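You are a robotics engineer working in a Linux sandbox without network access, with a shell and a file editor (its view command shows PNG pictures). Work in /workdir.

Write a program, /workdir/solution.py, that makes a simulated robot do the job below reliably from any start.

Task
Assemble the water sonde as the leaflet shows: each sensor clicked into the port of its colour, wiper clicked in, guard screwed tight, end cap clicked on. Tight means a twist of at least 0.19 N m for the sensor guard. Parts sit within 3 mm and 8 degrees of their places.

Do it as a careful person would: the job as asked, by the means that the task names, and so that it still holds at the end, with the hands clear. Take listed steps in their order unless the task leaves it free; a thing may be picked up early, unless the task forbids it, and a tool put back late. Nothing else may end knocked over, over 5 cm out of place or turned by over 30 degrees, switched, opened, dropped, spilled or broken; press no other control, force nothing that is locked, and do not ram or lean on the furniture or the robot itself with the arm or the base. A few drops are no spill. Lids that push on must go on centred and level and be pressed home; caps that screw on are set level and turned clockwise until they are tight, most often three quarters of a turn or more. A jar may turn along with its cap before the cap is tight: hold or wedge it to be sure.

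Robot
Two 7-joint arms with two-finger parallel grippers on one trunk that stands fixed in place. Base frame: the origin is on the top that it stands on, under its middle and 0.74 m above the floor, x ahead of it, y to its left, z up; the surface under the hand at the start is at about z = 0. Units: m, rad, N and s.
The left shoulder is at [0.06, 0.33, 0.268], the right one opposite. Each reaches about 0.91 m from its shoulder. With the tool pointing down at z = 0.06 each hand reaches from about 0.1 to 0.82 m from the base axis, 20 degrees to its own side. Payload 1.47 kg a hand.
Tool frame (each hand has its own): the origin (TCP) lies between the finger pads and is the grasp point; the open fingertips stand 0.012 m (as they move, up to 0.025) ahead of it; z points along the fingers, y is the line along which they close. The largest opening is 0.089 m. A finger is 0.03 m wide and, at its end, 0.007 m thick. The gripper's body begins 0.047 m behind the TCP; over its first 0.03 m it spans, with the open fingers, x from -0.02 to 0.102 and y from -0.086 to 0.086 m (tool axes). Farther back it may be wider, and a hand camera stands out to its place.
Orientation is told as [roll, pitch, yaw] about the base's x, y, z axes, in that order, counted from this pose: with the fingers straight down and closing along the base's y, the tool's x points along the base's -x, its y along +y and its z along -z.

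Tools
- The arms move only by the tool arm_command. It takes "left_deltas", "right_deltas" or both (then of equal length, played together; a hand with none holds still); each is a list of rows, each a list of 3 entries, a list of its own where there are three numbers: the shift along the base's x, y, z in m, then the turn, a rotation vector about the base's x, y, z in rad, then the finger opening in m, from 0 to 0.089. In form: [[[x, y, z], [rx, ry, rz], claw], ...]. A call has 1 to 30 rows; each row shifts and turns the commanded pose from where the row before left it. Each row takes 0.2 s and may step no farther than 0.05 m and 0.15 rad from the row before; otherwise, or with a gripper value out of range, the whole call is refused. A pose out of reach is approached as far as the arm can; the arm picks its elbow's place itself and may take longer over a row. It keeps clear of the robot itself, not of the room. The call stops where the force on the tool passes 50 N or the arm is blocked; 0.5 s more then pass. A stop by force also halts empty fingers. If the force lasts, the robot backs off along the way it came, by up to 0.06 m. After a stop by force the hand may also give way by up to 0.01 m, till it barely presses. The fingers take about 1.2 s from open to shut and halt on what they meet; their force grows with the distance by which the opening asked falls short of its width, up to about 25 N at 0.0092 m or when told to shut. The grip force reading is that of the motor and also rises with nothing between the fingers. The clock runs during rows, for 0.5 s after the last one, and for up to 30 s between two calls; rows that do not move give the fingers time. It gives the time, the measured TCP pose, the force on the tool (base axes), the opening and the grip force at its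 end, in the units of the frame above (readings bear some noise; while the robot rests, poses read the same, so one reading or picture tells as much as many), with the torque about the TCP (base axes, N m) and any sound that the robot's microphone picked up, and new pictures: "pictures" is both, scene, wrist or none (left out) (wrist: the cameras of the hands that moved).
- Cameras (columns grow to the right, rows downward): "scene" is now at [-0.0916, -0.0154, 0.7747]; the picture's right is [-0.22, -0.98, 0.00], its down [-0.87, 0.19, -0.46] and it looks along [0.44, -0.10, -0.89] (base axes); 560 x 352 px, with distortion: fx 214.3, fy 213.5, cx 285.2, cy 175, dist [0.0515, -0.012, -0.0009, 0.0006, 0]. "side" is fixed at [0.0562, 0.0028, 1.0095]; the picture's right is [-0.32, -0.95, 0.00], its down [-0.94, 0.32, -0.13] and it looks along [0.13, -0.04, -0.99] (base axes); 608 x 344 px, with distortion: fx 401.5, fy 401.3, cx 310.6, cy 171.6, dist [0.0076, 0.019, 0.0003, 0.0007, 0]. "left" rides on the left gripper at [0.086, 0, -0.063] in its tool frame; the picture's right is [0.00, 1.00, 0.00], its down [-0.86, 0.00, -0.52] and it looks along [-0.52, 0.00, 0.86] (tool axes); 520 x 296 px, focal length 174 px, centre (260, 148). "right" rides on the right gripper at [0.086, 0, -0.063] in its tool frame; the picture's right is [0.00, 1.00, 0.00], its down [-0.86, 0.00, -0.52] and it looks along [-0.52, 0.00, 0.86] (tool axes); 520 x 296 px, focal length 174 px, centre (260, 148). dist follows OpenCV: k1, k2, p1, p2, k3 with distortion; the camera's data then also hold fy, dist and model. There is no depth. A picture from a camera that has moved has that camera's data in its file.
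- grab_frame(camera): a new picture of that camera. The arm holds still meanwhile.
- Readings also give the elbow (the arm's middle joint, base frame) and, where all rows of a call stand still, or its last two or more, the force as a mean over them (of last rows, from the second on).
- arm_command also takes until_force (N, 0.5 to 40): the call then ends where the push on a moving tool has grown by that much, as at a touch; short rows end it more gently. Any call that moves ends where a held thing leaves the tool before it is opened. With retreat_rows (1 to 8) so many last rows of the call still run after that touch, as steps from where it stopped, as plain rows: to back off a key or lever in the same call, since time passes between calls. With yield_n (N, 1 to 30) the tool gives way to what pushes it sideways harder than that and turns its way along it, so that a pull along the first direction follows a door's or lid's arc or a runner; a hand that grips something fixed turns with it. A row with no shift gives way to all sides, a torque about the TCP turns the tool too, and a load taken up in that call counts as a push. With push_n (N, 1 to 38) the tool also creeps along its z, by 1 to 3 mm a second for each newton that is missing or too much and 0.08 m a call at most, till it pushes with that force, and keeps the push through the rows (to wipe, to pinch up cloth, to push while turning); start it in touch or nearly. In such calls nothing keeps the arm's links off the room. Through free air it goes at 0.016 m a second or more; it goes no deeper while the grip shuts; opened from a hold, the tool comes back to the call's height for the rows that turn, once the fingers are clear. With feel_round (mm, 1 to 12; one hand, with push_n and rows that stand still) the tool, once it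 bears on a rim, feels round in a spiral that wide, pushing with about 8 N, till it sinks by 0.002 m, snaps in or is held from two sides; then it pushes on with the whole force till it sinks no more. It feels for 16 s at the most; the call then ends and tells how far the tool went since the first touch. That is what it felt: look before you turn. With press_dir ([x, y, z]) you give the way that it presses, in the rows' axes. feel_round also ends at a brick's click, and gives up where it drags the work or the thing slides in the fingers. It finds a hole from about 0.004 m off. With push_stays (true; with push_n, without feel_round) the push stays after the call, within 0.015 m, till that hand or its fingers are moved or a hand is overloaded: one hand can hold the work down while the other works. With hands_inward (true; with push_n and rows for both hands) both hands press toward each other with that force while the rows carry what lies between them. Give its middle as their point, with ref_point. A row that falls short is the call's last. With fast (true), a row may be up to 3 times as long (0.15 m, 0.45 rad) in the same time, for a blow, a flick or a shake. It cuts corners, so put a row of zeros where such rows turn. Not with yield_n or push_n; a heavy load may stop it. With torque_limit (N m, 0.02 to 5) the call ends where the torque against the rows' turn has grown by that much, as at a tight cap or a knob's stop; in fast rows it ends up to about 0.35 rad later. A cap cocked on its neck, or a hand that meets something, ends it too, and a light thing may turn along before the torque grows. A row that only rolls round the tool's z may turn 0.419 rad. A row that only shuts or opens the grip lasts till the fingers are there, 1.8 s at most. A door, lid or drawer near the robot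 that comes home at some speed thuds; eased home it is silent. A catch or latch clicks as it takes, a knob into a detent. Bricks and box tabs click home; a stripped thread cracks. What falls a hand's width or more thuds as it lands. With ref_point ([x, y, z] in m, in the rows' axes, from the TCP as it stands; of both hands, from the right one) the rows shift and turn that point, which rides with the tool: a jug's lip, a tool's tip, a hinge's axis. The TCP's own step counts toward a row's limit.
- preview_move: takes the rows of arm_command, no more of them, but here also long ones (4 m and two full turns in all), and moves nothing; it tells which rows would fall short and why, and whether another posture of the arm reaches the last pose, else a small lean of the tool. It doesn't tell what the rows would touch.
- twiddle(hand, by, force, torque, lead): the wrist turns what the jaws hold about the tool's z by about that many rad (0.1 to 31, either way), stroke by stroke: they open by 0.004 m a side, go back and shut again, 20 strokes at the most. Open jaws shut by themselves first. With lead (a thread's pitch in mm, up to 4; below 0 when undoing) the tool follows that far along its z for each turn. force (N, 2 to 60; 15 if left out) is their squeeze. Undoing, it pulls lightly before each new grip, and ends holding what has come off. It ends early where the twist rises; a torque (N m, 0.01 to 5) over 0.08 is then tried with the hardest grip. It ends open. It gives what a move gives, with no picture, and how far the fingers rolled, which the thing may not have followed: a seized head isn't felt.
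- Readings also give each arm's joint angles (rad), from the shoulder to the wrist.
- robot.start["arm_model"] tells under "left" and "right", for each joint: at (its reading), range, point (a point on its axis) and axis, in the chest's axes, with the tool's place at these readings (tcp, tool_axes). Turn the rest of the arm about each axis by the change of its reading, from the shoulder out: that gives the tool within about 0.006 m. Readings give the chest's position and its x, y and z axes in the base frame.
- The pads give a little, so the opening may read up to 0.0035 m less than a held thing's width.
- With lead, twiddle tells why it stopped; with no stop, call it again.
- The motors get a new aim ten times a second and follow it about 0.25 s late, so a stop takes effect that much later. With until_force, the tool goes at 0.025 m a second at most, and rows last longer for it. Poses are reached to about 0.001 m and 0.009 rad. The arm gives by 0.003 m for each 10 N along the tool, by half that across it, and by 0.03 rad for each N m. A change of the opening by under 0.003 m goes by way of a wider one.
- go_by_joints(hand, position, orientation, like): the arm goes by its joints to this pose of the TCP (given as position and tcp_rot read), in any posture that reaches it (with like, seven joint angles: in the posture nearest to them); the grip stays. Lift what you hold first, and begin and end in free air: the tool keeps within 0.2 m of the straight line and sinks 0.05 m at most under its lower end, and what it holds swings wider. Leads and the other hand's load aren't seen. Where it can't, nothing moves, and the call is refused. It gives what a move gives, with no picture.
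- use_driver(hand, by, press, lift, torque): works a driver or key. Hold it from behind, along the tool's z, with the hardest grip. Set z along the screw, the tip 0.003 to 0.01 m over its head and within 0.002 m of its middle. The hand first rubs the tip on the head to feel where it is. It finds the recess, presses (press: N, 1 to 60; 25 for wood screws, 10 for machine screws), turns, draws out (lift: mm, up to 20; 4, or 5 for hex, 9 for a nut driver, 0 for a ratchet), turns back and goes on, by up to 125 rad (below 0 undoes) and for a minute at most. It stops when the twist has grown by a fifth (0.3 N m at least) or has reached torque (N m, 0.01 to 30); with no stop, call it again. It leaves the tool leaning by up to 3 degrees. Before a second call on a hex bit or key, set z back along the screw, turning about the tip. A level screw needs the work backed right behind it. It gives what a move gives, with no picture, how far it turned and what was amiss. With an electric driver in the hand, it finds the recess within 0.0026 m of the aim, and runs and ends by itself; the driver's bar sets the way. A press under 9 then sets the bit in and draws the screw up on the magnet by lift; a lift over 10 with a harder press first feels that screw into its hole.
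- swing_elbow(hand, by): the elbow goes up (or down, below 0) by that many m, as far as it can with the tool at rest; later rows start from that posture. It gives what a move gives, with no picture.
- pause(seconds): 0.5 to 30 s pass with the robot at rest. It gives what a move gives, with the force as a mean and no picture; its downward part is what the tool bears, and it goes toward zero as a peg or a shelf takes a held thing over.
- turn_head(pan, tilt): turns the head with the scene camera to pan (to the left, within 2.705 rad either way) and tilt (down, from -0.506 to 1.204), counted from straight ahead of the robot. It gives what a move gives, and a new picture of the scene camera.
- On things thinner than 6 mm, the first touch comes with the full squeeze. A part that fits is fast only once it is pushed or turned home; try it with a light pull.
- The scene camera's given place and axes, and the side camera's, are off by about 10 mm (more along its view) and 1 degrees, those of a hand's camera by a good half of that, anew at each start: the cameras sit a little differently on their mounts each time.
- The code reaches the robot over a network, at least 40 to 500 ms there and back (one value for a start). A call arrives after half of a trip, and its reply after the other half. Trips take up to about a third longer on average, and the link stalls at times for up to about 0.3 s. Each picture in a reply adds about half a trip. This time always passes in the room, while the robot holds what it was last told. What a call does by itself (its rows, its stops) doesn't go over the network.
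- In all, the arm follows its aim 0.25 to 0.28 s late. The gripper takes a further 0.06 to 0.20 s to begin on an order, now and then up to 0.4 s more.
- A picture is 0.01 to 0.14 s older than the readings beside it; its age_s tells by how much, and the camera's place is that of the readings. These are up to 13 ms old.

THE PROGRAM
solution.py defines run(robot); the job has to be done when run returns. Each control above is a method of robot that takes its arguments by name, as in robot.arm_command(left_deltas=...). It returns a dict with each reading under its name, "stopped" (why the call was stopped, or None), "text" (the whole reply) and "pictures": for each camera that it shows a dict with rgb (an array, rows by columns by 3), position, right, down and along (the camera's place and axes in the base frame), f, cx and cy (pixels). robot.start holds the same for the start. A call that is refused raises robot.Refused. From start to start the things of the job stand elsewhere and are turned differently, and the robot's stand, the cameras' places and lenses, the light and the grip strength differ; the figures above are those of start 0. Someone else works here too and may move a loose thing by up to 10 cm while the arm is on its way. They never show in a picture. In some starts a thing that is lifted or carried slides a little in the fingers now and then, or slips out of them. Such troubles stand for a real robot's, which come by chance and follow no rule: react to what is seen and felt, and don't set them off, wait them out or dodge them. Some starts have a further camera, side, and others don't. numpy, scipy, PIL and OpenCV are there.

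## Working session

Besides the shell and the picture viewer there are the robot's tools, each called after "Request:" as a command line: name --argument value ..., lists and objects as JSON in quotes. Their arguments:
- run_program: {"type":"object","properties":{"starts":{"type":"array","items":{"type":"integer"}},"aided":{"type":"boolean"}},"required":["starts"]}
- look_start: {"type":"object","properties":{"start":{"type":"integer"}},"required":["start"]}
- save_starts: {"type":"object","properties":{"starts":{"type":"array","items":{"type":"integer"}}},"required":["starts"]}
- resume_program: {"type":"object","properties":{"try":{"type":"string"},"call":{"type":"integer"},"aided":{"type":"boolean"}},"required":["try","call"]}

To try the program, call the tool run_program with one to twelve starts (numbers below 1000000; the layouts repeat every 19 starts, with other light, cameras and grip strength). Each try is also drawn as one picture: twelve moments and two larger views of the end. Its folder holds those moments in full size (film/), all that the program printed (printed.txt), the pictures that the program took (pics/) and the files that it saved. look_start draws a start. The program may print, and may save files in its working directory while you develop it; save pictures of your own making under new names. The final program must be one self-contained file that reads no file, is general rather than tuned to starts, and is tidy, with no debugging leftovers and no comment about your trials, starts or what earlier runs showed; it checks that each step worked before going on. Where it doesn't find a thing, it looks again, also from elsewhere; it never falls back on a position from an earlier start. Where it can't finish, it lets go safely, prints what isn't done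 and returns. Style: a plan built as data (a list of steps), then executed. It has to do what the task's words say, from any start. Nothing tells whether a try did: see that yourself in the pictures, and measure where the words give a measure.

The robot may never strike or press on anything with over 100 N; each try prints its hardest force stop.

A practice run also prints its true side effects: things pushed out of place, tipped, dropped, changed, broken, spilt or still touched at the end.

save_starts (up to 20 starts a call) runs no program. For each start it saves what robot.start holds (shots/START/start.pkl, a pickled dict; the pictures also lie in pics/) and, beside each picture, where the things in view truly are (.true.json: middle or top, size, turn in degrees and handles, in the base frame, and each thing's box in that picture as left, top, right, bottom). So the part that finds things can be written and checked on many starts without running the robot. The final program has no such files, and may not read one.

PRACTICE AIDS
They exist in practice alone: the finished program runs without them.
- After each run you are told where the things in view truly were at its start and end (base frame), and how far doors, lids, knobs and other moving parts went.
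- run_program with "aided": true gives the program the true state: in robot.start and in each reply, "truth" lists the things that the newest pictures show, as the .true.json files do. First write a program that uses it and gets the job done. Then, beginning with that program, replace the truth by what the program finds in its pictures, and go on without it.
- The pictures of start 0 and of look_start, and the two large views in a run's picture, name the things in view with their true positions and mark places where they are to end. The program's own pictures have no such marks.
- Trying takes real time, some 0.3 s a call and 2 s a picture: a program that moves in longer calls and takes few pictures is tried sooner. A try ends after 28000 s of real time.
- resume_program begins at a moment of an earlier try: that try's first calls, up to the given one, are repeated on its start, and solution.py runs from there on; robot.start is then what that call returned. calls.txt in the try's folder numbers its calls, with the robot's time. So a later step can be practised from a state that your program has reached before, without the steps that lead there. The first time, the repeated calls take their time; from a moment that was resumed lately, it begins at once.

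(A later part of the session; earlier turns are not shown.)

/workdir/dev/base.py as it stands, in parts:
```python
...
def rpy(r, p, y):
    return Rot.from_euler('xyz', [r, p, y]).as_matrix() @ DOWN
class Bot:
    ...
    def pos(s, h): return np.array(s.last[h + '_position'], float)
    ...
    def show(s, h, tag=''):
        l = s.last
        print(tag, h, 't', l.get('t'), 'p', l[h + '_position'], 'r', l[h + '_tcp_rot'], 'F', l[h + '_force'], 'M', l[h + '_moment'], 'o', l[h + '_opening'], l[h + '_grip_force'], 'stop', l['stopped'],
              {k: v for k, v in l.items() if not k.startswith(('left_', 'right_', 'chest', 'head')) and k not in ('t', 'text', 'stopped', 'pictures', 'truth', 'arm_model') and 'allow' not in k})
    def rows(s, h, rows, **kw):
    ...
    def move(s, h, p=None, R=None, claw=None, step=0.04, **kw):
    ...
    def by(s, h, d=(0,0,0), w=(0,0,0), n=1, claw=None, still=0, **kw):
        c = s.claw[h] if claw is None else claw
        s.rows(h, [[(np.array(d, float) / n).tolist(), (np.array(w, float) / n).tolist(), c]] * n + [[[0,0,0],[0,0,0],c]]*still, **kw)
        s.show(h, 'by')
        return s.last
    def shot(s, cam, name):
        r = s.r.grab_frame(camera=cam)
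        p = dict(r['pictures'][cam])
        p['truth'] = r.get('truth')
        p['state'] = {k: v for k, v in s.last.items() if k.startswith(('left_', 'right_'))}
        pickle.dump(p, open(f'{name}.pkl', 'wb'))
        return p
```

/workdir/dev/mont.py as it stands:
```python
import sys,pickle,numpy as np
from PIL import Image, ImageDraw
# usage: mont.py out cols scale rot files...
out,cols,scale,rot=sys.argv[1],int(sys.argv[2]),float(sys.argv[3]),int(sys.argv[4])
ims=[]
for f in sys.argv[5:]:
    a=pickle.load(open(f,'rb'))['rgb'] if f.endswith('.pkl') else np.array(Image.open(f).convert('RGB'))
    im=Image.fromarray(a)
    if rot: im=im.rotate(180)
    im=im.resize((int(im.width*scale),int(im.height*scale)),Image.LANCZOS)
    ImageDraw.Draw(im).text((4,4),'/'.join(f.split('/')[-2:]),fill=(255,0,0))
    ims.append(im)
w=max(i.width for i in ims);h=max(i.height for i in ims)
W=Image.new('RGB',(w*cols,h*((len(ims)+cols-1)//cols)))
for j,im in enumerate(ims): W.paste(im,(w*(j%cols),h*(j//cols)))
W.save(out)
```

```bash
cd /workdir; R=runs/004_start7; head -48 $R/printed.txt | cut -c1-220; python3 dev/mont.py view/a.png 3 1.2 1 $R/g{0,1,2,3}.pkl $R/s{0,1,2,3,4,5,6,7}.pkl
```

```text
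move right t 2.2 p [0.4008, -0.1018, 0.2994] r [0.0, 0.0, 0.0] F [-0.5, -0.5, -0.7] M [0.01, -0.03, 0.0] o 0.0888 0.1 stop None {}
move right t 6.0 p [0.2502, -0.0594, 0.2007] r [0.003, -0.599, 1.565] F [-0.7, -0.2, -0.4] M [0.02, -0.02, -0.01] o 0.0888 0.2 stop None {}
move left t 8.7 p [0.2486, 0.1081, 0.2013] r [0.002, 0.0, 0.0] F [0.2, -0.9, 0.1] M [0.0, -0.03, -0.02] o 0.0889 0.0 stop None {'left hand out of reach, approached as far as the arm can': "row 9 (row 9: the arm would mee
move left t 12.0 p [0.2573, 0.0983, 0.2016] r [-0.002, -0.002, -1.573] F [0.3, 0.5, 0.6] M [0.0, 0.0, 0.0] o 0.0889 0.1 stop None {}
by left t 13.6 p [0.2573, 0.0986, 0.2014] r [0.0, -0.002, -1.569] F [0.4, 0.4, -0.6] M [-0.02, 0.01, -0.01] o 0.0589 0.1 stop None {}
by left t 15.3 p [0.2573, 0.0986, 0.2014] r [0.0, -0.002, -1.569] F [-0.7, 0.4, 0.3] M [0.03, -0.01, -0.02] o 0.0261 0.0 stop None {}
move right t 16.7 p [0.2504, -0.0776, 0.1965] r [0.003, -0.599, 1.565] F [-0.2, -0.3, 0.3] M [0.01, 0.02, 0.02] o 0.0888 0.1 stop None {'right hand out of reach, approached as far as the arm can': 'row 2 (row 2: joint 2,
by left t 17.6 p [0.2573, 0.0986, 0.2014] r [0.0, -0.002, -1.569] F [0.0, 0.0, 0.3] M [0.0, 0.0, -0.01] o 0.0261 0.0 stop None {}
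by left t 18.5 p [0.2573, 0.0986, 0.2014] r [0.0, -0.002, -1.569] F [-0.6, 0.2, 0.4] M [-0.01, 0.02, 0.03] o 0.0261 0.0 stop None {}
by left t 19.4 p [0.2573, 0.0986, 0.2014] r [0.0, -0.002, -1.569] F [0.6, -0.1, -0.5] M [-0.01, 0.0, -0.01] o 0.0261 0.0 stop None {}
by left t 20.3 p [0.2584, 0.0975, 0.2013] r [-0.001, 0.0, -1.569] F [-0.5, -0.8, -0.9] M [0.02, -0.01, -0.01] o 0.0261 0.1 stop None {}
by left t 21.1 p [0.2584, 0.0975, 0.2013] r [0.0, -0.002, -1.569] F [-0.6, -0.5, 0.7] M [0.03, 0.03, 0.01] o 0.0261 0.0 stop None {}
by left t 22.0 p [0.2584, 0.0975, 0.2013] r [0.0, -0.002, -1.569] F [0.5, -1.3, -0.1] M [0.0, -0.03, 0.05] o 0.0261 0.1 stop None {}
by left t 22.9 p [0.2584, 0.0975, 0.2013] r [0.0, -0.002, -1.569] F [-0.3, 0.2, -0.1] M [0.03, 0.01, 0.02] o 0.0261 0.0 stop None {}
by left t 23.8 p [0.2582, 0.0985, 0.2025] r [0.0, -0.002, -1.569] F [-0.4, 0.3, -0.1] M [0.0, -0.02, -0.01] o 0.0261 0.2 stop None {}
by left t 24.7 p [0.2582, 0.0985, 0.2023] r [0.0, -0.002, -1.569] F [-0.2, -0.3, -1.2] M [-0.02, 0.0, -0.04] o 0.0261 0.1 stop None {}
by left t 25.6 p [0.2575, 0.0973, 0.2019] r [0.0, 0.0, -1.569] F [-0.2, -0.1, 0.8] M [-0.01, 0.01, 0.01] o 0.0261 0.0 stop None {}
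by left t 26.5 p [0.2565, 0.0973, 0.1991] r [0.0, 0.0, -1.569] F [0.7, 0.9, -0.5] M [0.0, 0.0, 0.01] o 0.0261 0.0 stop None {}
by left t 27.4 p [0.257, 0.0987, 0.1964] r [-0.001, 0.0, -1.569] F [-0.5, -0.7, 0.6] M [-0.02, 0.03, -0.01] o 0.0261 0.0 stop None {}
by left t 28.2 p [0.2571, 0.0985, 0.1929] r [-0.001, 0.0, -1.569] F [-0.2, 0.5, 0.1] M [-0.03, 0.01, 0.01] o 0.0261 0.0 stop None {}
by left t 29.1 p [0.2571, 0.0984, 0.1965] r [0.0, -0.002, -1.569] F [-0.6, -0.8, 0.1] M [-0.01, -0.03, 0.0] o 0.0261 0.0 stop None {}
by left t 30.0 p [0.2582, 0.0988, 0.1989] r [0.0, -0.002, -1.569] F [-0.2, 0.7, 0.0] M [0.02, -0.03, 0.03] o 0.0261 0.1 stop None {}
by left t 30.9 p [0.2572, 0.0988, 0.201] r [0.0, -0.002, -1.569] F [-0.4, -0.8, -0.5] M [0.0, 0.01, -0.06] o 0.0261 0.0 stop None {}
move left t 32.0 p [0.2516, 0.1237, 0.1321] r [-0.001, 0.0, -1.569] F [0.4, 0.1, 0.6] M [-0.04, -0.01, -0.01] o 0.0261 0.1 stop None {}
move left t 33.0 p [0.2523, 0.1244, 0.0886] r [-0.005, 0.002, -1.578] F [0.1, 0.1, 0.0] M [-0.02, 0.01, 0.03] o 0.0261 0.1 stop None {}
move left t 33.9 p [0.2526, 0.1234, 0.0893] r [0.005, 0.002, -1.569] F [-0.5, -0.4, -0.3] M [0.01, 0.0, 0.02] o 0.0261 0.0 stop None {}
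by left t 35.7 p [0.2525, 0.1233, 0.0893] r [0.005, 0.002, -1.569] F [-1.3, 0.3, 0.1] M [-0.01, -0.01, -0.02] o 0.014 28.3 stop None {}
by left t 37.0 p [0.2525, 0.1224, 0.1082] r [0.005, 0.002, -1.569] F [0.9, 1.1, -0.7] M [0.05, 0.02, 0.0] o 0.014 27.8 stop None {}
by left t 38.3 p [0.253, 0.1234, 0.209] r [0.005, 0.002, -1.568] F [0.6, 0.1, -0.2] M [0.02, -0.02, 0.02] o 0.014 27.6 stop None {}
move left t 40.4 p [0.2386, -0.0069, 0.1944] r [0.002, 0.0, -1.569] F [1.4, 0.5, 0.1] M [-0.01, 0.02, 0.01] o 0.014 27.5 stop None {}
move left t 41.2 p [0.2423, -0.0069, 0.1868] r [-0.007, -0.002, -1.569] F [-0.4, -0.2, 0.4] M [0.01, 0.01, 0.02] o 0.014 27.8 stop None {}
move left t 42.1 p [0.2409, -0.0068, 0.1847] r [0.004, -0.001, -1.571] F [-0.7, -0.5, -1.0] M [0.0, -0.01, 0.01] o 0.014 27.3 stop None {}
[ 0.2412 -0.007   0.1853]
by left t 43.9 p [0.2412, -0.0078, 0.1836] r [0.004, -0.001, -1.569] F [1.0, 0.1, -0.5] M [0.03, 0.03, 0.02] o 0.014 28.3 stop None {}
by left t 45.2 p [0.2411, -0.0081, 0.1826] r [0.004, -0.001, -1.569] F [0.3, -0.3, -0.2] M [-0.02, 0.01, 0.01] o 0.014 27.8 stop None {}
by left t 46.5 p [0.2409, -0.0071, 0.1814] r [0.004, -0.001, -1.571] F [-0.4, -0.4, -0.3] M [-0.03, -0.02, 0.04] o 0.014 27.7 stop None {}
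by left t 47.8 p [0.2412, -0.0074, 0.1799] r [0.004, -0.001, -1.569] F [-0.8, -0.2, -0.2] M [-0.04, -0.04, -0.01] o 0.014 28.2 stop None {}
by left t 49.0 p [0.2412, -0.0073, 0.1786] r [0.002, -0.001, -1.569] F [0.0, 0.3, -0.3] M [-0.02, 0.02, 0.0] o 0.014 27.8 stop None {}
by left t 50.3 p [0.2409, -0.008, 0.1784] r [0.002, 0.004, -1.569] F [-0.4, 1.9, 0.2] M [0.15, 0.04, -0.01] o 0.014 27.8 stop None {}
by left t 51.6 p [0.2409, -0.0078, 0.1774] r [0.002, 0.0, -1.571] F [-0.4, 0.7, 0.3] M [0.07, 0.03, -0.01] o 0.014 27.5 stop None {}
by left t 52.9 p [0.2412, -0.0073, 0.1762] r [0.0, 0.0, -1.569] F [-0.9, 0.3, -0.5] M [0.02, 0.09, 0.0] o 0.014 27.9 stop None {}
by left t 54.2 p [0.2408, -0.0073, 0.1751] r [0.002, -0.002, -1.569] F [-0.3, -0.2, 0.3] M [0.04, 0.04, 0.0] o 0.014 27.7 stop None {}
by left t 55.5 p [0.2415, -0.0073, 0.1739] r [-0.004, -0.002, -1.571] F [-2.4, 0.6, 0.8] M [0.02, 0.19, -0.04] o 0.014 27.2 stop None {}
by left t 56.8 p [0.2413, -0.0072, 0.173] r [-0.004, -0.002, -1.571] F [-2.9, -0.7, 0.2] M [0.07, 0.19, -0.02] o 0.014 27.6 stop None {}
by left t 58.0 p [0.2412, -0.0075, 0.1723] r [0.0, -0.002, -1.569] F [-1.1, 1.0, 2.1] M [0.0, 0.11, 0.02] o 0.014 27.8 stop None {}
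by left t 59.3 p [0.2411, -0.0075, 0.1721] r [0.002, -0.002, -1.569] F [-1.9, 0.9, 3.0] M [-0.01, 0.07, 0.0] o 0.014 28.0 stop None {}
by left t 60.6 p [0.2404, -0.0073, 0.1712] r [0.002, 0.0, -1.571] F [-3.1, 0.2, 2.8] M [0.05, 0.02, 0.01] o 0.014 28.1 stop None {'heard': 'snap'}
by left t 61.9 p [0.2404, -0.0073, 0.1712] r [0.002, 0.0, -1.571] F [-1.7, 1.4, 5.0] M [0.03, 0.04, 0.0] o 0.014 28.2 stop None {}
```

View /workdir/view/a.png

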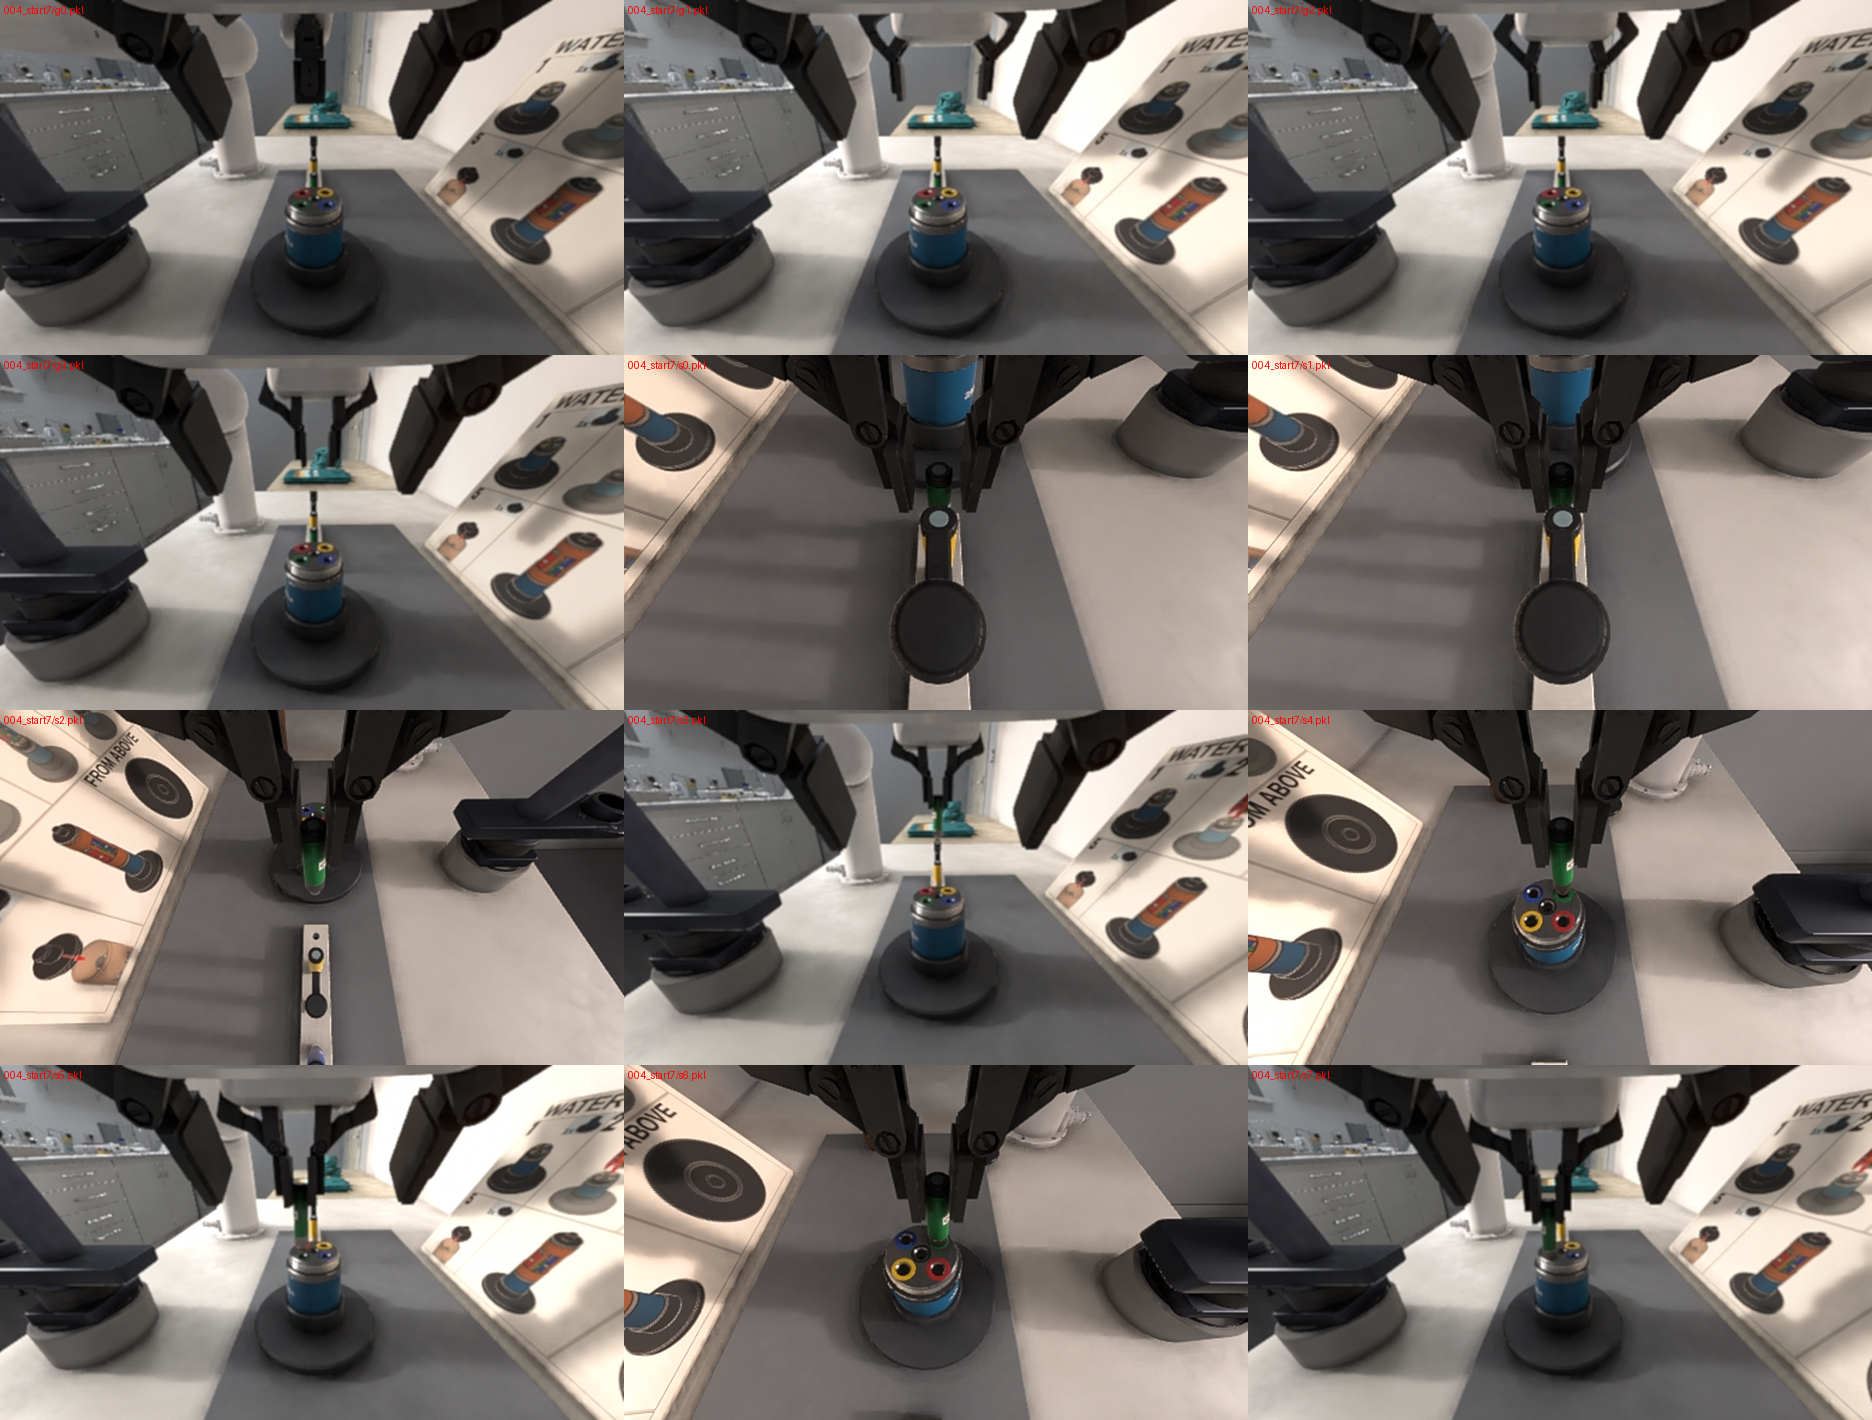

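```bash
cd /workdir; cat dev/base.py > solution.py; cat >> solution.py <<'EOF'

def fine(b,h,p,R):
    for i in range(3):
        b.move(h,p,R)
        if np.linalg.norm(b.pos(h)-p)<0.0012: break
def run(robot):
    b = Bot(robot)
    L='left'; Rr='right'
    T = {t['name']: t for t in robot.start['truth']}
    body = np.array([*T['sonde body']['centre'][:2], 0.108])
    print(robot.start['left_joint angles'],robot.start['right_joint angles'])
    b.last=robot.go_by_joints(hand=Rr,position=[0.35,-0.33,0.33],orientation=[0,0,3.14],like=[0,-0.6,0,2.3,0,1.4,0]); b.show(Rr); print(b.last['right_joint angles'])
    b.last=robot.go_by_joints(hand=L,position=[0.35,0.33,0.33],orientation=[0,0,3.14],like=[0,-0.6,0,2.3,0,1.4,0]); b.show(L); print(b.last['left_joint angles'])
    r=robot.preview_move(left_deltas=[[[-0.15,0,-0.25],[0,0,0],0.05],[[0,-0.6,0],[0,0,0],0.05]]); print({k:v for k,v in r.items() if k!='truth'})
    r=robot.preview_move(left_deltas=[[[0,0,-0.1],[0,0,0],0.05]]); print({k:v for k,v in r.items() if k!='truth'})
    for name,dy,top,port,yaw in [('g',0.119,0.082,(-1,-1),-1.571),('r',0.271,0.088,(-1,1),-1.571),('y',0.157,0.094,(1,1),-1.571),('b',0.233,0.100,(1,-1),-1.571),('w',0.195,0.121,(0,0),-1.571)]:
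        print('==',name)
        R=rpy(0,0,yaw)
        s=np.array([body[0],body[1]+dy,top+0.008])
        b.move(L,[s[0],s[1],0.29],R,claw=0.026)
        fine(b,L,s+[0,0,0.02],R)
        b.by(L,[0,0,-0.02])
        b.by(L,claw=0.0)
        off=b.pos(L)-[s[0],s[1],0.015]; off[0]=0
        b.by(L,[0,0,0.02],n=2)
        b.by(L,[0,0,0.16],n=4)
        if name=='y':
            R=rpy(0,0,3.1416); off=Rot.from_rotvec([0,0,-1.571]).apply(off)
        t=body+[0.0113*port[0],0.0113*port[1],0.003]+off
        fine(b,L,t+[0,0,0.085],R)
        fine(b,L,t,R)
        r=b.by(L,[0,0,-0.02],n=5,until_force=10)
        b.by(L,claw=0.022)
        b.by(L,[0,0,0.06],n=3)
    b.shot(L,'done')
    b.move(L,[0.35,0.33,0.33],rpy(0,0,3.1416))
    g=np.array([*T['sensor guard']['centre'][:2],0.128-0.015])
    R=rpy(0,0,3.1416)
    b.move(Rr,g+[0,0,0.2],R)
    fine(b,Rr,g+[0,0,0.04],R)
    fine(b,Rr,g,R)
    b.by(Rr,claw=0.0)
    b.shot(Rr,'gd0')
    off=b.pos(Rr)-[g[0],g[1],0.010]; off[1]=0
    b.by(Rr,[0,0,0.21],n=6)
    R=rpy(0,0,5.9); off=Rot.from_rotvec([0,0,5.9-3.1416]).apply(off)
    t=body+off
    fine(b,Rr,t+[0,0,0.105],R)
    b.shot(Rr,'gd1')
    b.by(Rr,[0,0,-0.10],n=10,until_force=4)
    fine(b,Rr,t+[0,0,0.003],R)
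    print(t)
    b.by(Rr,[0,0,-0.02],n=5,until_force=5)
    b.shot(Rr,'gd2')
    print(b.last['text'])
    for i in range(14):
        r=b.by(Rr,w=[0,0,-0.4],n=2,push_n=4,torque_limit=0.25)
        if r['stopped']: break
    print(b.last['text'])
EOF
```

```text
(no output)
```

Request:
run_program --starts '[5]' --aided true

```text
start 5: the program ran to its end; ended at 144 s after 94 calls; force stops 0; side effects: sonde guard is still touched; pressed on the robot itself with the arm or base; picture: runs/005_start5/film.png
truly, at the start (base frame, m): oxygen sensor middle [0.252, 0.238, 0.058], turned -90.0 degrees; turbidity sensor middle [0.252, 0.162, 0.055], turned -90.0 degrees; acidity sensor middle [0.252, 0.276, 0.052], turned -90.0 degrees; salinity sensor middle [0.252, 0.124, 0.049], turned -90.0 degrees; wiper middle [0.252, 0.193, 0.068], turned -90.0 degrees; sensor guard middle [0.274, -0.127, 0.069], turned 149.0 degrees; end cap middle [0.272, -0.283, 0.024], turned 33.0 degrees; sonde leaflet middle [0.577, 0.01, 0.133], turned -89.0 degrees; sonde body middle [0.252, 0.005, 0.059], turned -90.0 degrees; sonde kit board middle [0.307, 0.005, 0.013], turned -90.0 degrees
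truly, at the end (base frame, m): oxygen sensor middle [0.264, -0.007, 0.14], turned -89.0 degrees; turbidity sensor middle [0.264, 0.017, 0.137], turned -180.0 degrees; acidity sensor middle [0.24, 0.017, 0.134], turned -90.0 degrees; salinity sensor middle [0.24, -0.007, 0.131], turned -90.0 degrees; wiper middle [0.252, -0.002, 0.15], turned -90.0 degrees; sensor guard middle [0.252, 0.005, 0.157], turned -14.0 degrees; end cap middle [0.272, -0.283, 0.024], turned 33.0 degrees; sonde body middle [0.252, 0.005, 0.059], turned -90.0 degrees; sonde kit board middle [0.307, 0.005, 0.013], turned -90.0 degrees; sonde leaflet middle [0.577, 0.01, 0.133], turned -89.0 degrees
85] F [-1.7, -2.1, 3.4] M [0.02, 0.25, 0.03] o 0.0585 25.2 stop None {}
by right t 131.1 p [0.252, 0.0052, 0.203] r [-0.002, 0.002, -1.586] F [-0.1, 0.7, -0.1] M [0.03, 0.28, -0.06] o 0.0585 24.9 stop None {}
by right t 132.2 p [0.2521, 0.0052, 0.2029] r [-0.002, 0.002, -1.981] F [0.4, -0.4, -0.4] M [0.0, 0.04, -0.03] o 0.0585 24.4 stop None {}
by right t 133.3 p [0.252, 0.0051, 0.2029] r [-0.002, 0.003, -2.381] F [-0.3, 0.2, 0.2] M [0.02, 0.02, 0.02] o 0.0585 24.6 stop None {}
by right t 134.5 p [0.252, 0.005, 0.2028] r [-0.002, 0.004, -2.786] F [0.1, -2.5, 2.9] M [0.0, -0.03, 0.03] o 0.0585 24.7 stop None {}
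by right t 135.6 p [0.252, 0.005, 0.2027] r [-0.002, 0.003, 3.098] F [-0.8, -0.9, 1.9] M [0.04, 0.05, 0.01] o 0.0585 24.9 stop None {}
by right t 136.7 p [0.252, 0.0049, 0.2026] r [-0.002, 0.004, 2.696] F [-0.8, -0.5, 1.9] M [0.01, 0.04, -0.02] o 0.0585 24.8 stop None {}
by right t 137.8 p [0.252, 0.0049, 0.2024] r [-0.002, 0.002, 2.299] F [-0.4, 0.6, -0.4] M [0.02, 0.05, 0.04] o 0.0585 24.7 stop None {}
by right t 138.9 p [0.2519, 0.0048, 0.2024] r [-0.002, 0.004, 1.903] F [0.0, -0.9, 3.2] M [0.0, -0.01, -0.05] o 0.0585 24.5 stop None {}
by right t 140.1 p [0.2519, 0.0048, 0.2023] r [-0.002, 0.004, 1.501] F [-0.5, 0.1, 0.8] M [0.01, -0.01, -0.04] o 0.0585 24.6 stop None {}
by right t 141.2 p [0.2518, 0.0048, 0.2021] r [-0.002, 0.002, 1.1] F [0.7, 0.7, 0.4] M [-0.02, 0.06, -0.05] o 0.0585 25.0 stop None {}
by right t 142.4 p [0.2518, 0.0048, 0.202] r [0.0, 0.004, 0.698] F [-1.8, -1.4, 2.1] M [-0.09, 0.05, -0.04] o 0.0585 24.6 stop None {}
by right t 143.5 p [0.2516, 0.0048, 0.2019] r [0.006, 0.006, 0.3] F [-0.4, -0.9, 1.4] M [0.25, 0.11, 0.0] o 0.0585 25.0 stop None {}
t: 143.5
left_position: [0.3479, 0.3295, 0.3289]
left_tcp_rot: [-0.003, -0.004, -3.138]
left_force: [-0.2, -1.8, 0.6]
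left_moment: [-0.01, 0.01, 0.0]
left_opening: 0.0213
left_grip_force: 0.1
left_joint angles: [-0.08, -0.653, 0.059, 2.321, 0.033, 1.475, -0.033]
left_elbow: [-0.0762, 0.3165, 0.5337]
right_position: [0.2516, 0.0048, 0.2019]
right_tcp_rot: [0.006, 0.006, 0.3]
right_force: [-0.4, -0.9, 1.4]
right_moment: [0.25, 0.11, 0.0]
right_opening: 0.0585
right_grip_force: 25.0
right_joint angles: [-0.529, -1.14, 1.171, 2.286, 0.997, 1.569, 3.081]
right_elbow: [-0.1387, -0.1551, 0.4071]
right joints allow a turn about the tool's z of: [0.0, -6.283]
chest position: [-0.0002, 0.0001, 0.268]
chest axes: [[1.0, 0.0, 0.0], [0.0, 1.0, 0.0], [0.0, 0.0, 1.0]]
head pan, tilt: [-0.066, 1.091]
```

```bash
cd /workdir; R=runs/005_start5; grep -v -E "^(left_|right_|chest|head)" $R/printed.txt | grep -n -v "stop None {}" | cut -c1-700; grep right $R/printed.txt | grep -E "^(move|by)" | head -14 | cut -c1-200
```

```text
1:[1.1, -0.885, -0.578, 2.168, -0.445, 1.751, -2.519] [0.106, 0.234, 0.529, 1.405, -0.117, 1.534, -2.515]
3:[-0.005, -0.649, 0.002, 2.32, 0.005, 1.466, 0.0]
5:[0.003, -0.644, -0.002, 2.314, -0.003, 1.473, 0.0]
6:{'stopped': None, 'text': 'left hand would fall short: row 1, 2 (row 1: joint 2, 4 at its end (1 is at the shoulder); short by 0.013 m and 0.0 rad; another posture of the arm reaches the last pose)', 'left hand would fall short': 'row 1, 2 (row 1: joint 2, 4 at its end (1 is at the shoulder); short by 0.013 m and 0.0 rad; another posture of the arm reaches the last pose)', 'pictures': {}}
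7:{'stopped': None, 'text': 'every row is in reach', 'every row is in reach': '', 'pictures': {}}
8:== g
18:by left t 23.6 p [0.2405, -0.0069, 0.1717] r [0.0, 0.0, -1.572] F [-0.8, 0.4, 0.9] M [-0.02, -0.07, -0.01] o 0.014 24.8 stop stopped in row 5 (left hand): the force on the tool changed by as much as was asked; the commanded pose now lies on the row's line, as far along as the tool got {'heard': 'snap', 'stopped in row 5 (left hand)': "the force on the tool changed by as much as was asked; the commanded pose now lies on the row's line, as far along as the tool got"}
21:== r
33:by left t 43.6 p [0.2405, 0.0164, 0.1776] r [0.0, -0.002, -1.571] F [-3.9, 1.4, 2.5] M [0.04, 0.07, -0.01] o 0.014 24.3 stop stopped in row 5 (left hand): the force on the tool changed by as much as was asked; the commanded pose now lies on the row's line, as far along as the tool got {'heard': 'snap', 'stopped in row 5 (left hand)': "the force on the tool changed by as much as was asked; the commanded pose now lies on the row's line, as far along as the tool got"}
36:== y
47:by left t 62.9 p [0.2645, 0.0164, 0.1829] r [0.001, 0.002, -3.142] F [-1.2, 0.0, 0.8] M [-0.01, -0.01, 0.02] o 0.014 24.7 stop stopped in row 5 (left hand): the force on the tool changed by as much as was asked; the commanded pose now lies on the row's line, as far along as the tool got {'heard': 'snap', 'stopped in row 5 (left hand)': "the force on the tool changed by as much as was asked; the commanded pose now lies on the row's line, as far along as the tool got"}
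50:== b
59:by left t 81.3 p [0.2638, -0.0073, 0.1901] r [0.0, 0.002, -1.564] F [-0.5, 0.0, 0.3] M [0.0, 0.02, 0.01] o 0.0142 25.0 stop stopped in row 5 (left hand): the force on the tool changed by as much as was asked; the commanded pose now lies on the row's line, as far along as the tool got {'heard': 'snap', 'stopped in row 5 (left hand)': "the force on the tool changed by as much as was asked; the commanded pose now lies on the row's line, as far along as the tool got"}
62:== w
72:by left t 99.0 p [0.2518, 0.0048, 0.2116] r [-0.002, 0.002, -1.573] F [1.6, 1.8, 0.8] M [-0.03, -0.02, 0.0] o 0.0147 25.1 stop stopped in row 5 (left hand): the force on the tool changed by as much as was asked; the commanded pose now lies on the row's line, as far along as the tool got {'heard': 'snap', 'stopped in row 5 (left hand)': "the force on the tool changed by as much as was asked; the commanded pose now lies on the row's line, as far along as the tool got"}
84:[0.252  0.005  0.2115]
85:by right t 127.3 p [0.252, 0.0052, 0.2034] r [-0.003, 0.005, -0.384] F [0.7, 0.3, -1.9] M [-0.03, 0.0, 0.02] o 0.0585 24.6 stop stopped in row 5 (right hand): the force on the tool changed by as much as was asked; the commanded pose now lies on the row's line, as far along as the tool got {'stopped in row 5 (right hand)': "the force on the tool changed by as much as was asked; the commanded pose now lies on the row's line, as far along as the tool got"}
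86:t: 127.3
87:right joints allow a turn about the tool's z of: [5.411, -1.396]
88:stopped in row 5 (right hand): the force on the tool changed by as much as was asked; the commanded pose now lies on the row's line, as far along as the tool got
103:t: 143.5
104:right joints allow a turn about the tool's z of: [0.0, -6.283]
move right t 107.5 p [0.2736, -0.1258, 0.3131] r [-0.002, 0.003, 3.14] F [-0.2, 0.5, -0.1] M [-0.01, 0.02, -0.03] o 0.0888 0.1 stop None {}
move right t 109.2 p [0.2744, -0.1267, 0.1532] r [0.002, -0.002, 3.14] F [0.4, -0.5, 0.2] M [-0.01, 0.0, 0.04] o 0.0888 0.1 stop None {}
move right t 110.5 p [0.2741, -0.1269, 0.1134] r [0.0, 0.0, -3.138] F [0.0, -0.5, 0.3] M [0.01, 0.0, 0.01] o 0.0888 0.0 stop None {}
by right t 112.8 p [0.274, -0.127, 0.1135] r [0.0, -0.002, -3.135] F [-0.4, -1.5, 0.4] M [0.04, 0.0, 0.03] o 0.0585 24.4 stop None {}
by right t 115.1 p [0.2749, -0.1291, 0.3224] r [0.002, -0.004, -3.136] F [0.2, 0.5, -2.0] M [-0.02, -0.01, 0.01] o 0.0585 24.2 stop None {}
move right t 119.8 p [0.252, 0.0061, 0.3165] r [-0.003, 0.005, -0.382] F [0.4, -0.5, -2.2] M [-0.02, 0.01, -0.02] o 0.0585 24.1 stop None {}
by right t 124.8 p [0.2522, 0.0059, 0.2163] r [-0.003, 0.003, -0.384] F [-0.6, 0.2, -3.3] M [0.0, -0.01, 0.04] o 0.0585 24.4 stop None {}
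move right t 125.6 p [0.2521, 0.0047, 0.215] r [-0.003, 0.005, -0.384] F [0.3, -0.6, -2.2] M [-0.03, 0.03, -0.02] o 0.0585 25.0 stop None {}
by right t 127.3 p [0.252, 0.0052, 0.2034] r [-0.003, 0.005, -0.384] F [0.7, 0.3, -1.9] M [-0.03, 0.0, 0.02] o 0.0585 24.6 stop stopped in row 5 (right hand): the force on the tool changed by as much 
by right t 128.7 p [0.252, 0.0052, 0.2033] r [-0.003, 0.004, -0.786] F [-2.2, -1.8, 3.1] M [-0.05, 0.05, 0.03] o 0.0585 24.9 stop None {}
by right t 130.0 p [0.252, 0.0052, 0.2031] r [-0.002, 0.003, -1.185] F [-1.7, -2.1, 3.4] M [0.02, 0.25, 0.03] o 0.0585 25.2 stop None {}
by right t 131.1 p [0.252, 0.0052, 0.203] r [-0.002, 0.002, -1.586] F [-0.1, 0.7, -0.1] M [0.03, 0.28, -0.06] o 0.0585 24.9 stop None {}
by right t 132.2 p [0.2521, 0.0052, 0.2029] r [-0.002, 0.002, -1.981] F [0.4, -0.4, -0.4] M [0.0, 0.04, -0.03] o 0.0585 24.4 stop None {}
by right t 133.3 p [0.252, 0.0051, 0.2029] r [-0.002, 0.003, -2.381] F [-0.3, 0.2, 0.2] M [0.02, 0.02, 0.02] o 0.0585 24.6 stop None {}
```

View /workdir/runs/005_start5/film.png

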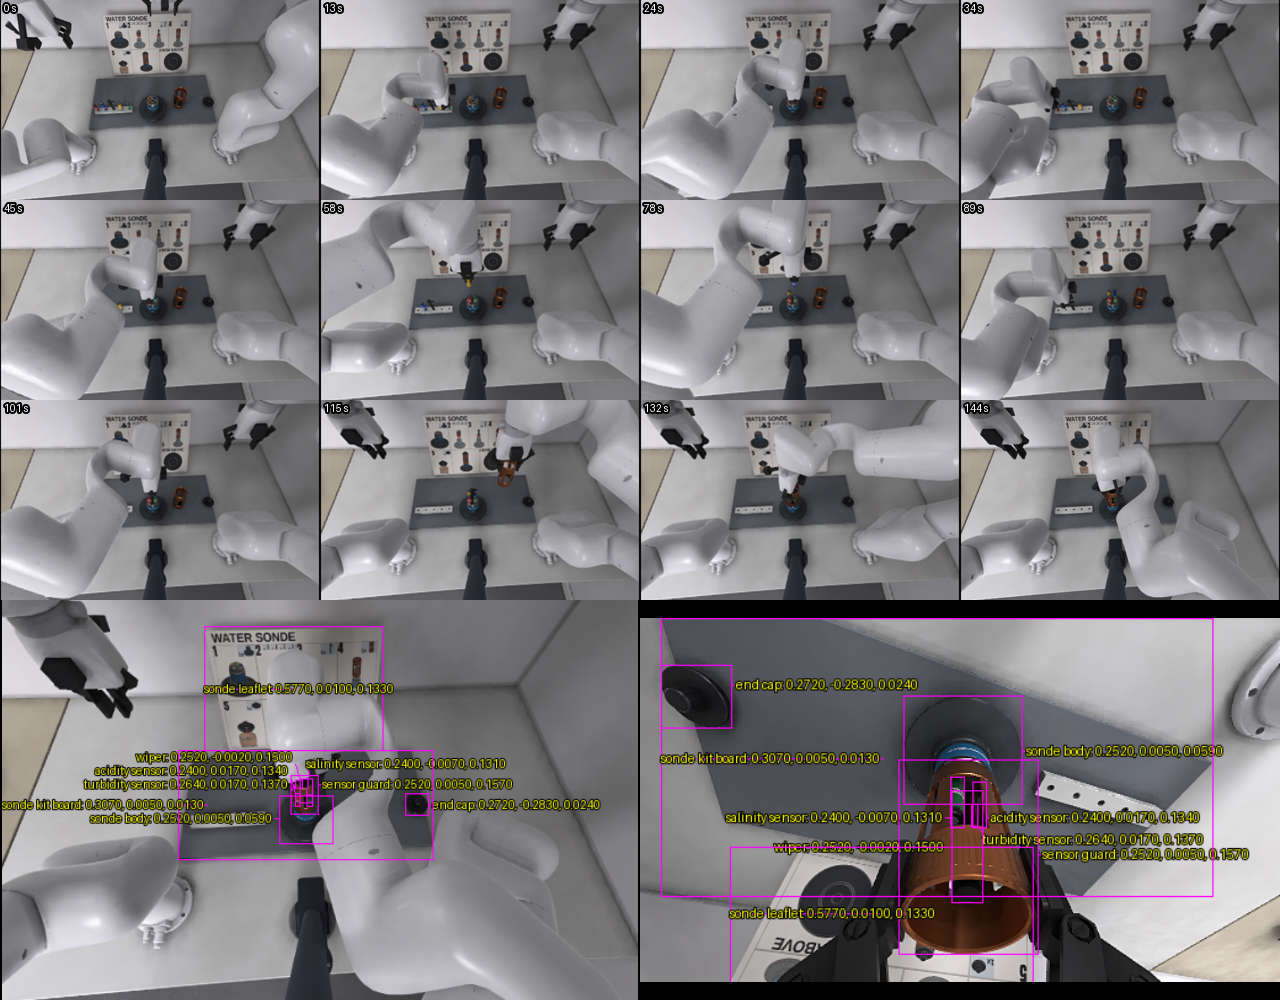

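```bash
cd /workdir; R=runs/005_start5; sed -n '18,30p;68,82p' $R/calls.txt | tr '\n' ';'; sed -n 22,31p $R/printed.txt | cut -c1-150; cat dev/base.py > solution.py; cat >> solution.py <<'EOF'

def run(robot):
    s=robot.start
    print(s['left_joint angles'],s['right_joint angles'],s['left_elbow'],s['right_elbow'])
EOF
```

```text
18 30.5 s arm_command;19 31.4 s arm_command;20 32.5 s arm_command;21 33.8 s arm_command;22 34.9 s arm_command;23 36.4 s arm_command;24 38.6 s arm_command;25 39.6 s arm_command;26 40.9 s arm_command;27 41.9 s arm_command;28 43.6 s arm_command;29 45.2 s arm_command;30 46.5 s arm_command;68 105.4 s arm_command;69 107.5 s arm_command;70 109.2 s arm_command;71 110.5 s arm_command;72 112.8 s arm_command;73 112.9 s grab_frame;74 115.1 s arm_command;75 119.8 s arm_command;76 120.0 s grab_frame;77 124.8 s arm_command;78 125.6 s arm_command;79 127.3 s arm_command;80 127.5 s grab_frame;81 128.7 s arm_command;82 130.0 s arm_command;move left t 28.7 p [0.2517, 0.2752, 0.2898] r [0.0, -0.005, -1.573] F [-0.1, 0.6, -0.2] M [0.05, 0.0, 0.0] o 0.0255 0.0 stop None {}
move left t 30.5 p [0.2512, 0.2774, 0.1149] r [-0.005, 0.003, -1.571] F [-0.4, 0.8, 0.2] M [0.02, -0.03, -0.01] o 0.0255 0.2 stop None {}
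move left t 31.4 p [0.2524, 0.2755, 0.1165] r [0.007, 0.002, -1.571] F [-0.2, 0.0, 0.5] M [-0.01, 0.0, 0.01] o 0.0255 0.1 stop None {}
by left t 32.5 p [0.2526, 0.2758, 0.0955] r [0.005, 0.002, -1.571] F [-0.5, 0.5, -0.3] M [-0.02, 0.04, 0.0] o 0.0255 0.1 stop None {}
by left t 33.8 p [0.2526, 0.2758, 0.0956] r [0.007, 0.002, -1.571] F [0.3, 0.1, -0.2] M [-0.01, 0.03, 0.03] o 0.014 25.1 stop None {}
by left t 34.9 p [0.2526, 0.2749, 0.1168] r [0.007, 0.002, -1.571] F [0.2, -0.7, 0.1] M [0.01, -0.02, -0.03] o 0.014 24.8 stop None {}
by left t 36.4 p [0.254, 0.2761, 0.2767] r [0.005, 0.002, -1.569] F [0.9, -0.3, -0.5] M [0.01, 0.02, -0.02] o 0.014 25.3 stop None {}
move left t 38.6 p [0.2402, 0.0146, 0.2755] r [-0.002, 0.0, -1.571] F [-0.1, -0.1, 0.3] M [0.01, 0.01, 0.0] o 0.014 25.0 stop None {}
move left t 39.6 p [0.241, 0.0168, 0.2767] r [-0.002, 0.002, -1.571] F [0.4, 0.3, -0.3] M [0.0, 0.0, 0.02] o 0.014 25.1 stop None {}
move left t 40.9 p [0.2397, 0.0167, 0.1926] r [0.002, -0.003, -1.571] F [0.2, -0.2, -0.3] M [0.0, -0.01, 0.02] o 0.014 25.1 stop None {}
```

Request:
resume_program --try "005_start5" --call 79

```text
start 5: the program ran to its end; ended at 127 s after 0 calls; force stops 0; side effects: sonde guard is still touched; picture: runs/006_start5/film.png
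truly, at the start (base frame, m): oxygen sensor middle [0.252, 0.238, 0.058], turned -90.0 degrees; turbidity sensor middle [0.252, 0.162, 0.055], turned -90.0 degrees; acidity sensor middle [0.252, 0.276, 0.052], turned -90.0 degrees; salinity sensor middle [0.252, 0.124, 0.049], turned -90.0 degrees; wiper middle [0.252, 0.193, 0.068], turned -90.0 degrees; sensor guard middle [0.274, -0.127, 0.069], turned 149.0 degrees; end cap middle [0.272, -0.283, 0.024], turned 33.0 degrees; sonde leaflet middle [0.577, 0.01, 0.133], turned -89.0 degrees; sonde body middle [0.252, 0.005, 0.059], turned -90.0 degrees; sonde kit board middle [0.307, 0.005, 0.013], turned -90.0 degrees
truly, at the end (base frame, m): oxygen sensor middle [0.264, -0.007, 0.14], turned -89.0 degrees; turbidity sensor middle [0.264, 0.017, 0.137], turned -180.0 degrees; acidity sensor middle [0.24, 0.017, 0.134], turned -90.0 degrees; salinity sensor middle [0.24, -0.007, 0.131], turned -90.0 degrees; wiper middle [0.252, -0.002, 0.15], turned -90.0 degrees; sensor guard middle [0.252, 0.005, 0.159], turned -53.0 degrees; end cap middle [0.272, -0.283, 0.024], turned 33.0 degrees; sonde body middle [0.252, 0.005, 0.059], turned -90.0 degrees; sonde kit board middle [0.307, 0.005, 0.013], turned -90.0 degrees; sonde leaflet middle [0.577, 0.01, 0.133], turned -89.0 degrees
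[-0.08, -0.653, 0.059, 2.321, 0.033, 1.475, -0.033] [0.791, -0.255, 0.244, 2.372, 0.077, 1.025, -1.772] [-0.0749, 0.3151, 0.5339] [0.0358, -0.3384, 0.5633]
```

```bash
cd /workdir; sed -i "s/'stop', l\['stopped'\],/'q', l[h+'_joint angles'], l[h+'_elbow'], 'stop', (l['stopped'] or '')[:110],/; s/and 'allow' not in k/and 'allow' not in k and 'stopped' not in k/" dev/base.py;  cat dev/base.py > solution.py; cat >> solution.py <<'EOF'

def fine(b,h,p,R):
    for i in range(3):
        b.move(h,p,R)
        if np.linalg.norm(b.pos(h)-p)<0.0012: break
def run(robot):
    b=Bot(robot); Rr='right'; b.claw[Rr]=0.0
    r=b.by(Rr,w=[0,0,-3.2],n=12,push_n=4,torque_limit=0.15)
    for i in range(8):
        b.by(Rr,claw=0.075)
        b.by(Rr,w=[0,0,3.0],n=8)
        b.by(Rr,claw=0.0)
        r=b.by(Rr,w=[0,0,-3.0],n=12,push_n=4,torque_limit=0.15)
        if r['stopped']: break
    print(r['stopped'],[t for t in r['truth'] if t['name'] in('sensor guard','sonde body')])
    for i in range(12):
        r=b.by(Rr,w=[0,0,-0.03],still=2)
        if abs(r['right_moment'][2])>0.6: break
    b.by(Rr,claw=0.08)
    b.by(Rr,[0,0,0.1],n=3)
    r=b.shot(Rr,'gd3'); print([t for t in r['truth'] if t['name'] in('sensor guard','sonde body')])
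    c=np.array([0.272,-0.283,0.039+0.011])
    R=rpy(0,0,3.1416)
    b.move(Rr,c+[0,0,0.25],R,claw=0.04)
    fine(b,Rr,c+[0,0,0.03],R)
    b.shot(Rr,'c0')
    b.by(Rr,[0,0,-0.04],n=4,until_force=3)
    b.by(Rr,[0,0,0.003])
    b.shot(Rr,'c1')
    b.by(Rr,claw=0)
    off=b.pos(Rr)-[c[0],c[1],0.010]; off[1]=0
    b.by(Rr,[0,0,0.24],n=6)
    t=np.array([0.252,0.005,0.22])+off
    fine(b,Rr,t+[0,0,0.02],R)
    b.shot(Rr,'c2')
    fine(b,Rr,t,R)
    b.by(Rr,[0,0,-0.02],n=4,until_force=3)
    for i in range(10):
        r=b.by(Rr,[0,0,-0.001],still=2)
        if r['right_force'][2]>22: break
    b.by(Rr,claw=0.04)
    b.by(Rr,[0,0,0.05],n=2)
    b.shot(Rr,'c3')
EOF
```

```text
(no output)
```

Request:
resume_program --try "005_start5" --call 79 --aided true

```text
start 5: the program ran to its end; ended at 223 s after 59 calls; force stops 0; side effects: none; picture: runs/007_start5/film.png
truly, at the start (base frame, m): oxygen sensor middle [0.252, 0.238, 0.058], turned -90.0 degrees; turbidity sensor middle [0.252, 0.162, 0.055], turned -90.0 degrees; acidity sensor middle [0.252, 0.276, 0.052], turned -90.0 degrees; salinity sensor middle [0.252, 0.124, 0.049], turned -90.0 degrees; wiper middle [0.252, 0.193, 0.068], turned -90.0 degrees; sensor guard middle [0.274, -0.127, 0.069], turned 149.0 degrees; end cap middle [0.272, -0.283, 0.024], turned 33.0 degrees; sonde leaflet middle [0.577, 0.01, 0.133], turned -89.0 degrees; sonde body middle [0.252, 0.005, 0.059], turned -90.0 degrees; sonde kit board middle [0.307, 0.005, 0.013], turned -90.0 degrees
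truly, at the end (base frame, m): oxygen sensor middle [0.264, -0.007, 0.14], turned -90.0 degrees; turbidity sensor middle [0.264, 0.017, 0.137], turned 180.0 degrees; acidity sensor middle [0.24, 0.017, 0.134], turned -90.0 degrees; salinity sensor middle [0.24, -0.007, 0.131], turned -90.0 degrees; sensor guard middle [0.252, 0.005, 0.155], turned -54.0 degrees; end cap middle [0.252, 0.005, 0.222], turned 32.0 degrees; sonde body middle [0.252, 0.005, 0.059], turned -90.0 degrees; sonde kit board middle [0.307, 0.005, 0.013], turned -90.0 degrees; sonde leaflet middle [0.577, 0.01, 0.133], turned -89.0 degrees
[0.002, 0.002, -3.14] F [-0.6, 0.1, 2.6] M [0.03, -0.05, 0.01] o 0.0221 25.4 q [0.091, -0.454, 0.836, 2.269, 0.353, 1.211, 0.744] [-0.0438, -0.3018, 0.5473] stop  {}
by right t 208.4 p [0.2531, 0.0053, 0.2473] r [0.002, 0.002, -3.14] F [-0.2, -0.2, 4.7] M [0.02, 0.01, 0.05] o 0.0221 24.7 q [0.091, -0.452, 0.836, 2.267, 0.351, 1.211, 0.744] [-0.0438, -0.3018, 0.5473] stop  {}
by right t 209.7 p [0.2532, 0.0052, 0.2473] r [0.0, 0.002, -3.14] F [-1.4, 0.5, 5.7] M [-0.01, 0.0, 0.0] o 0.0221 25.0 q [0.093, -0.454, 0.834, 2.269, 0.353, 1.21, 0.742] [-0.0438, -0.3018, 0.5473] stop  {}
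by right t 211.1 p [0.2533, 0.0055, 0.2472] r [0.002, 0.002, -3.14] F [-2.0, -2.5, 8.9] M [-0.05, 0.05, -0.01] o 0.0221 24.5 q [0.091, -0.45, 0.836, 2.267, 0.351, 1.211, 0.745] [-0.0413, -0.3005, 0.5478] stop  {}
by right t 212.4 p [0.2532, 0.0054, 0.2472] r [0.0, 0.002, -3.14] F [-2.8, -1.2, 10.4] M [-0.03, 0.03, -0.01] o 0.0221 25.1 q [0.091, -0.452, 0.836, 2.269, 0.353, 1.21, 0.742] [-0.0413, -0.3005, 0.5478] stop  {}
by right t 213.7 p [0.2533, 0.0054, 0.2472] r [0.0, 0.002, -3.14] F [-2.6, -2.3, 10.5] M [-0.04, 0.06, -0.02] o 0.0221 25.1 q [0.091, -0.452, 0.836, 2.269, 0.353, 1.21, 0.742] [-0.0413, -0.3005, 0.5478] stop  {}
by right t 215.1 p [0.2533, 0.0055, 0.2471] r [0.0, 0.002, -3.14] F [-3.0, -1.3, 12.1] M [-0.05, 0.09, 0.02] o 0.0221 25.0 q [0.091, -0.452, 0.836, 2.269, 0.353, 1.21, 0.744] [-0.0413, -0.3005, 0.5478] stop  {}
by right t 216.5 p [0.2529, 0.0051, 0.2463] r [0.002, 0.0, -3.14] F [-4.1, -3.7, 13.5] M [-0.05, 0.09, 0.02] o 0.0221 25.0 q [0.093, -0.452, 0.836, 2.271, 0.353, 1.208, 0.742] [-0.0413, -0.3005, 0.5478] stop  {'heard': 'snap'}
by right t 217.8 p [0.2529, 0.0052, 0.2463] r [0.002, 0.0, -3.14] F [-4.5, -5.8, 15.5] M [-0.09, 0.12, 0.04] o 0.0221 25.0 q [0.093, -0.45, 0.836, 2.271, 0.351, 1.208, 0.744] [-0.0413, -0.3005, 0.5478] stop  {}
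by right t 219.1 p [0.2529, 0.0053, 0.2463] r [0.002, 0.0, -3.14] F [-5.6, -6.4, 17.9] M [-0.1, 0.13, 0.02] o 0.0221 25.2 q [0.093, -0.45, 0.836, 2.271, 0.351, 1.208, 0.744] [-0.0413, -0.3005, 0.5478] stop  {}
by right t 221.3 p [0.2529, 0.0052, 0.2462] r [0.002, 0.0, -3.14] F [-0.1, -0.2, -0.7] M [0.01, -0.03, 0.03] o 0.0397 0.0 q [0.093, -0.45, 0.836, 2.271, 0.351, 1.208, 0.744] [-0.0413, -0.3005, 0.5478] stop  {}
by right t 222.4 p [0.253, 0.0045, 0.2885] r [0.0, 0.002, -3.14] F [-0.6, -0.1, 0.9] M [0.02, -0.01, -0.01] o 0.0397 0.0 q [0.098, -0.471, 0.787, 2.171, 0.337, 1.33, 0.742] [-0.0396, -0.3038, 0.5444] stop  {}
```

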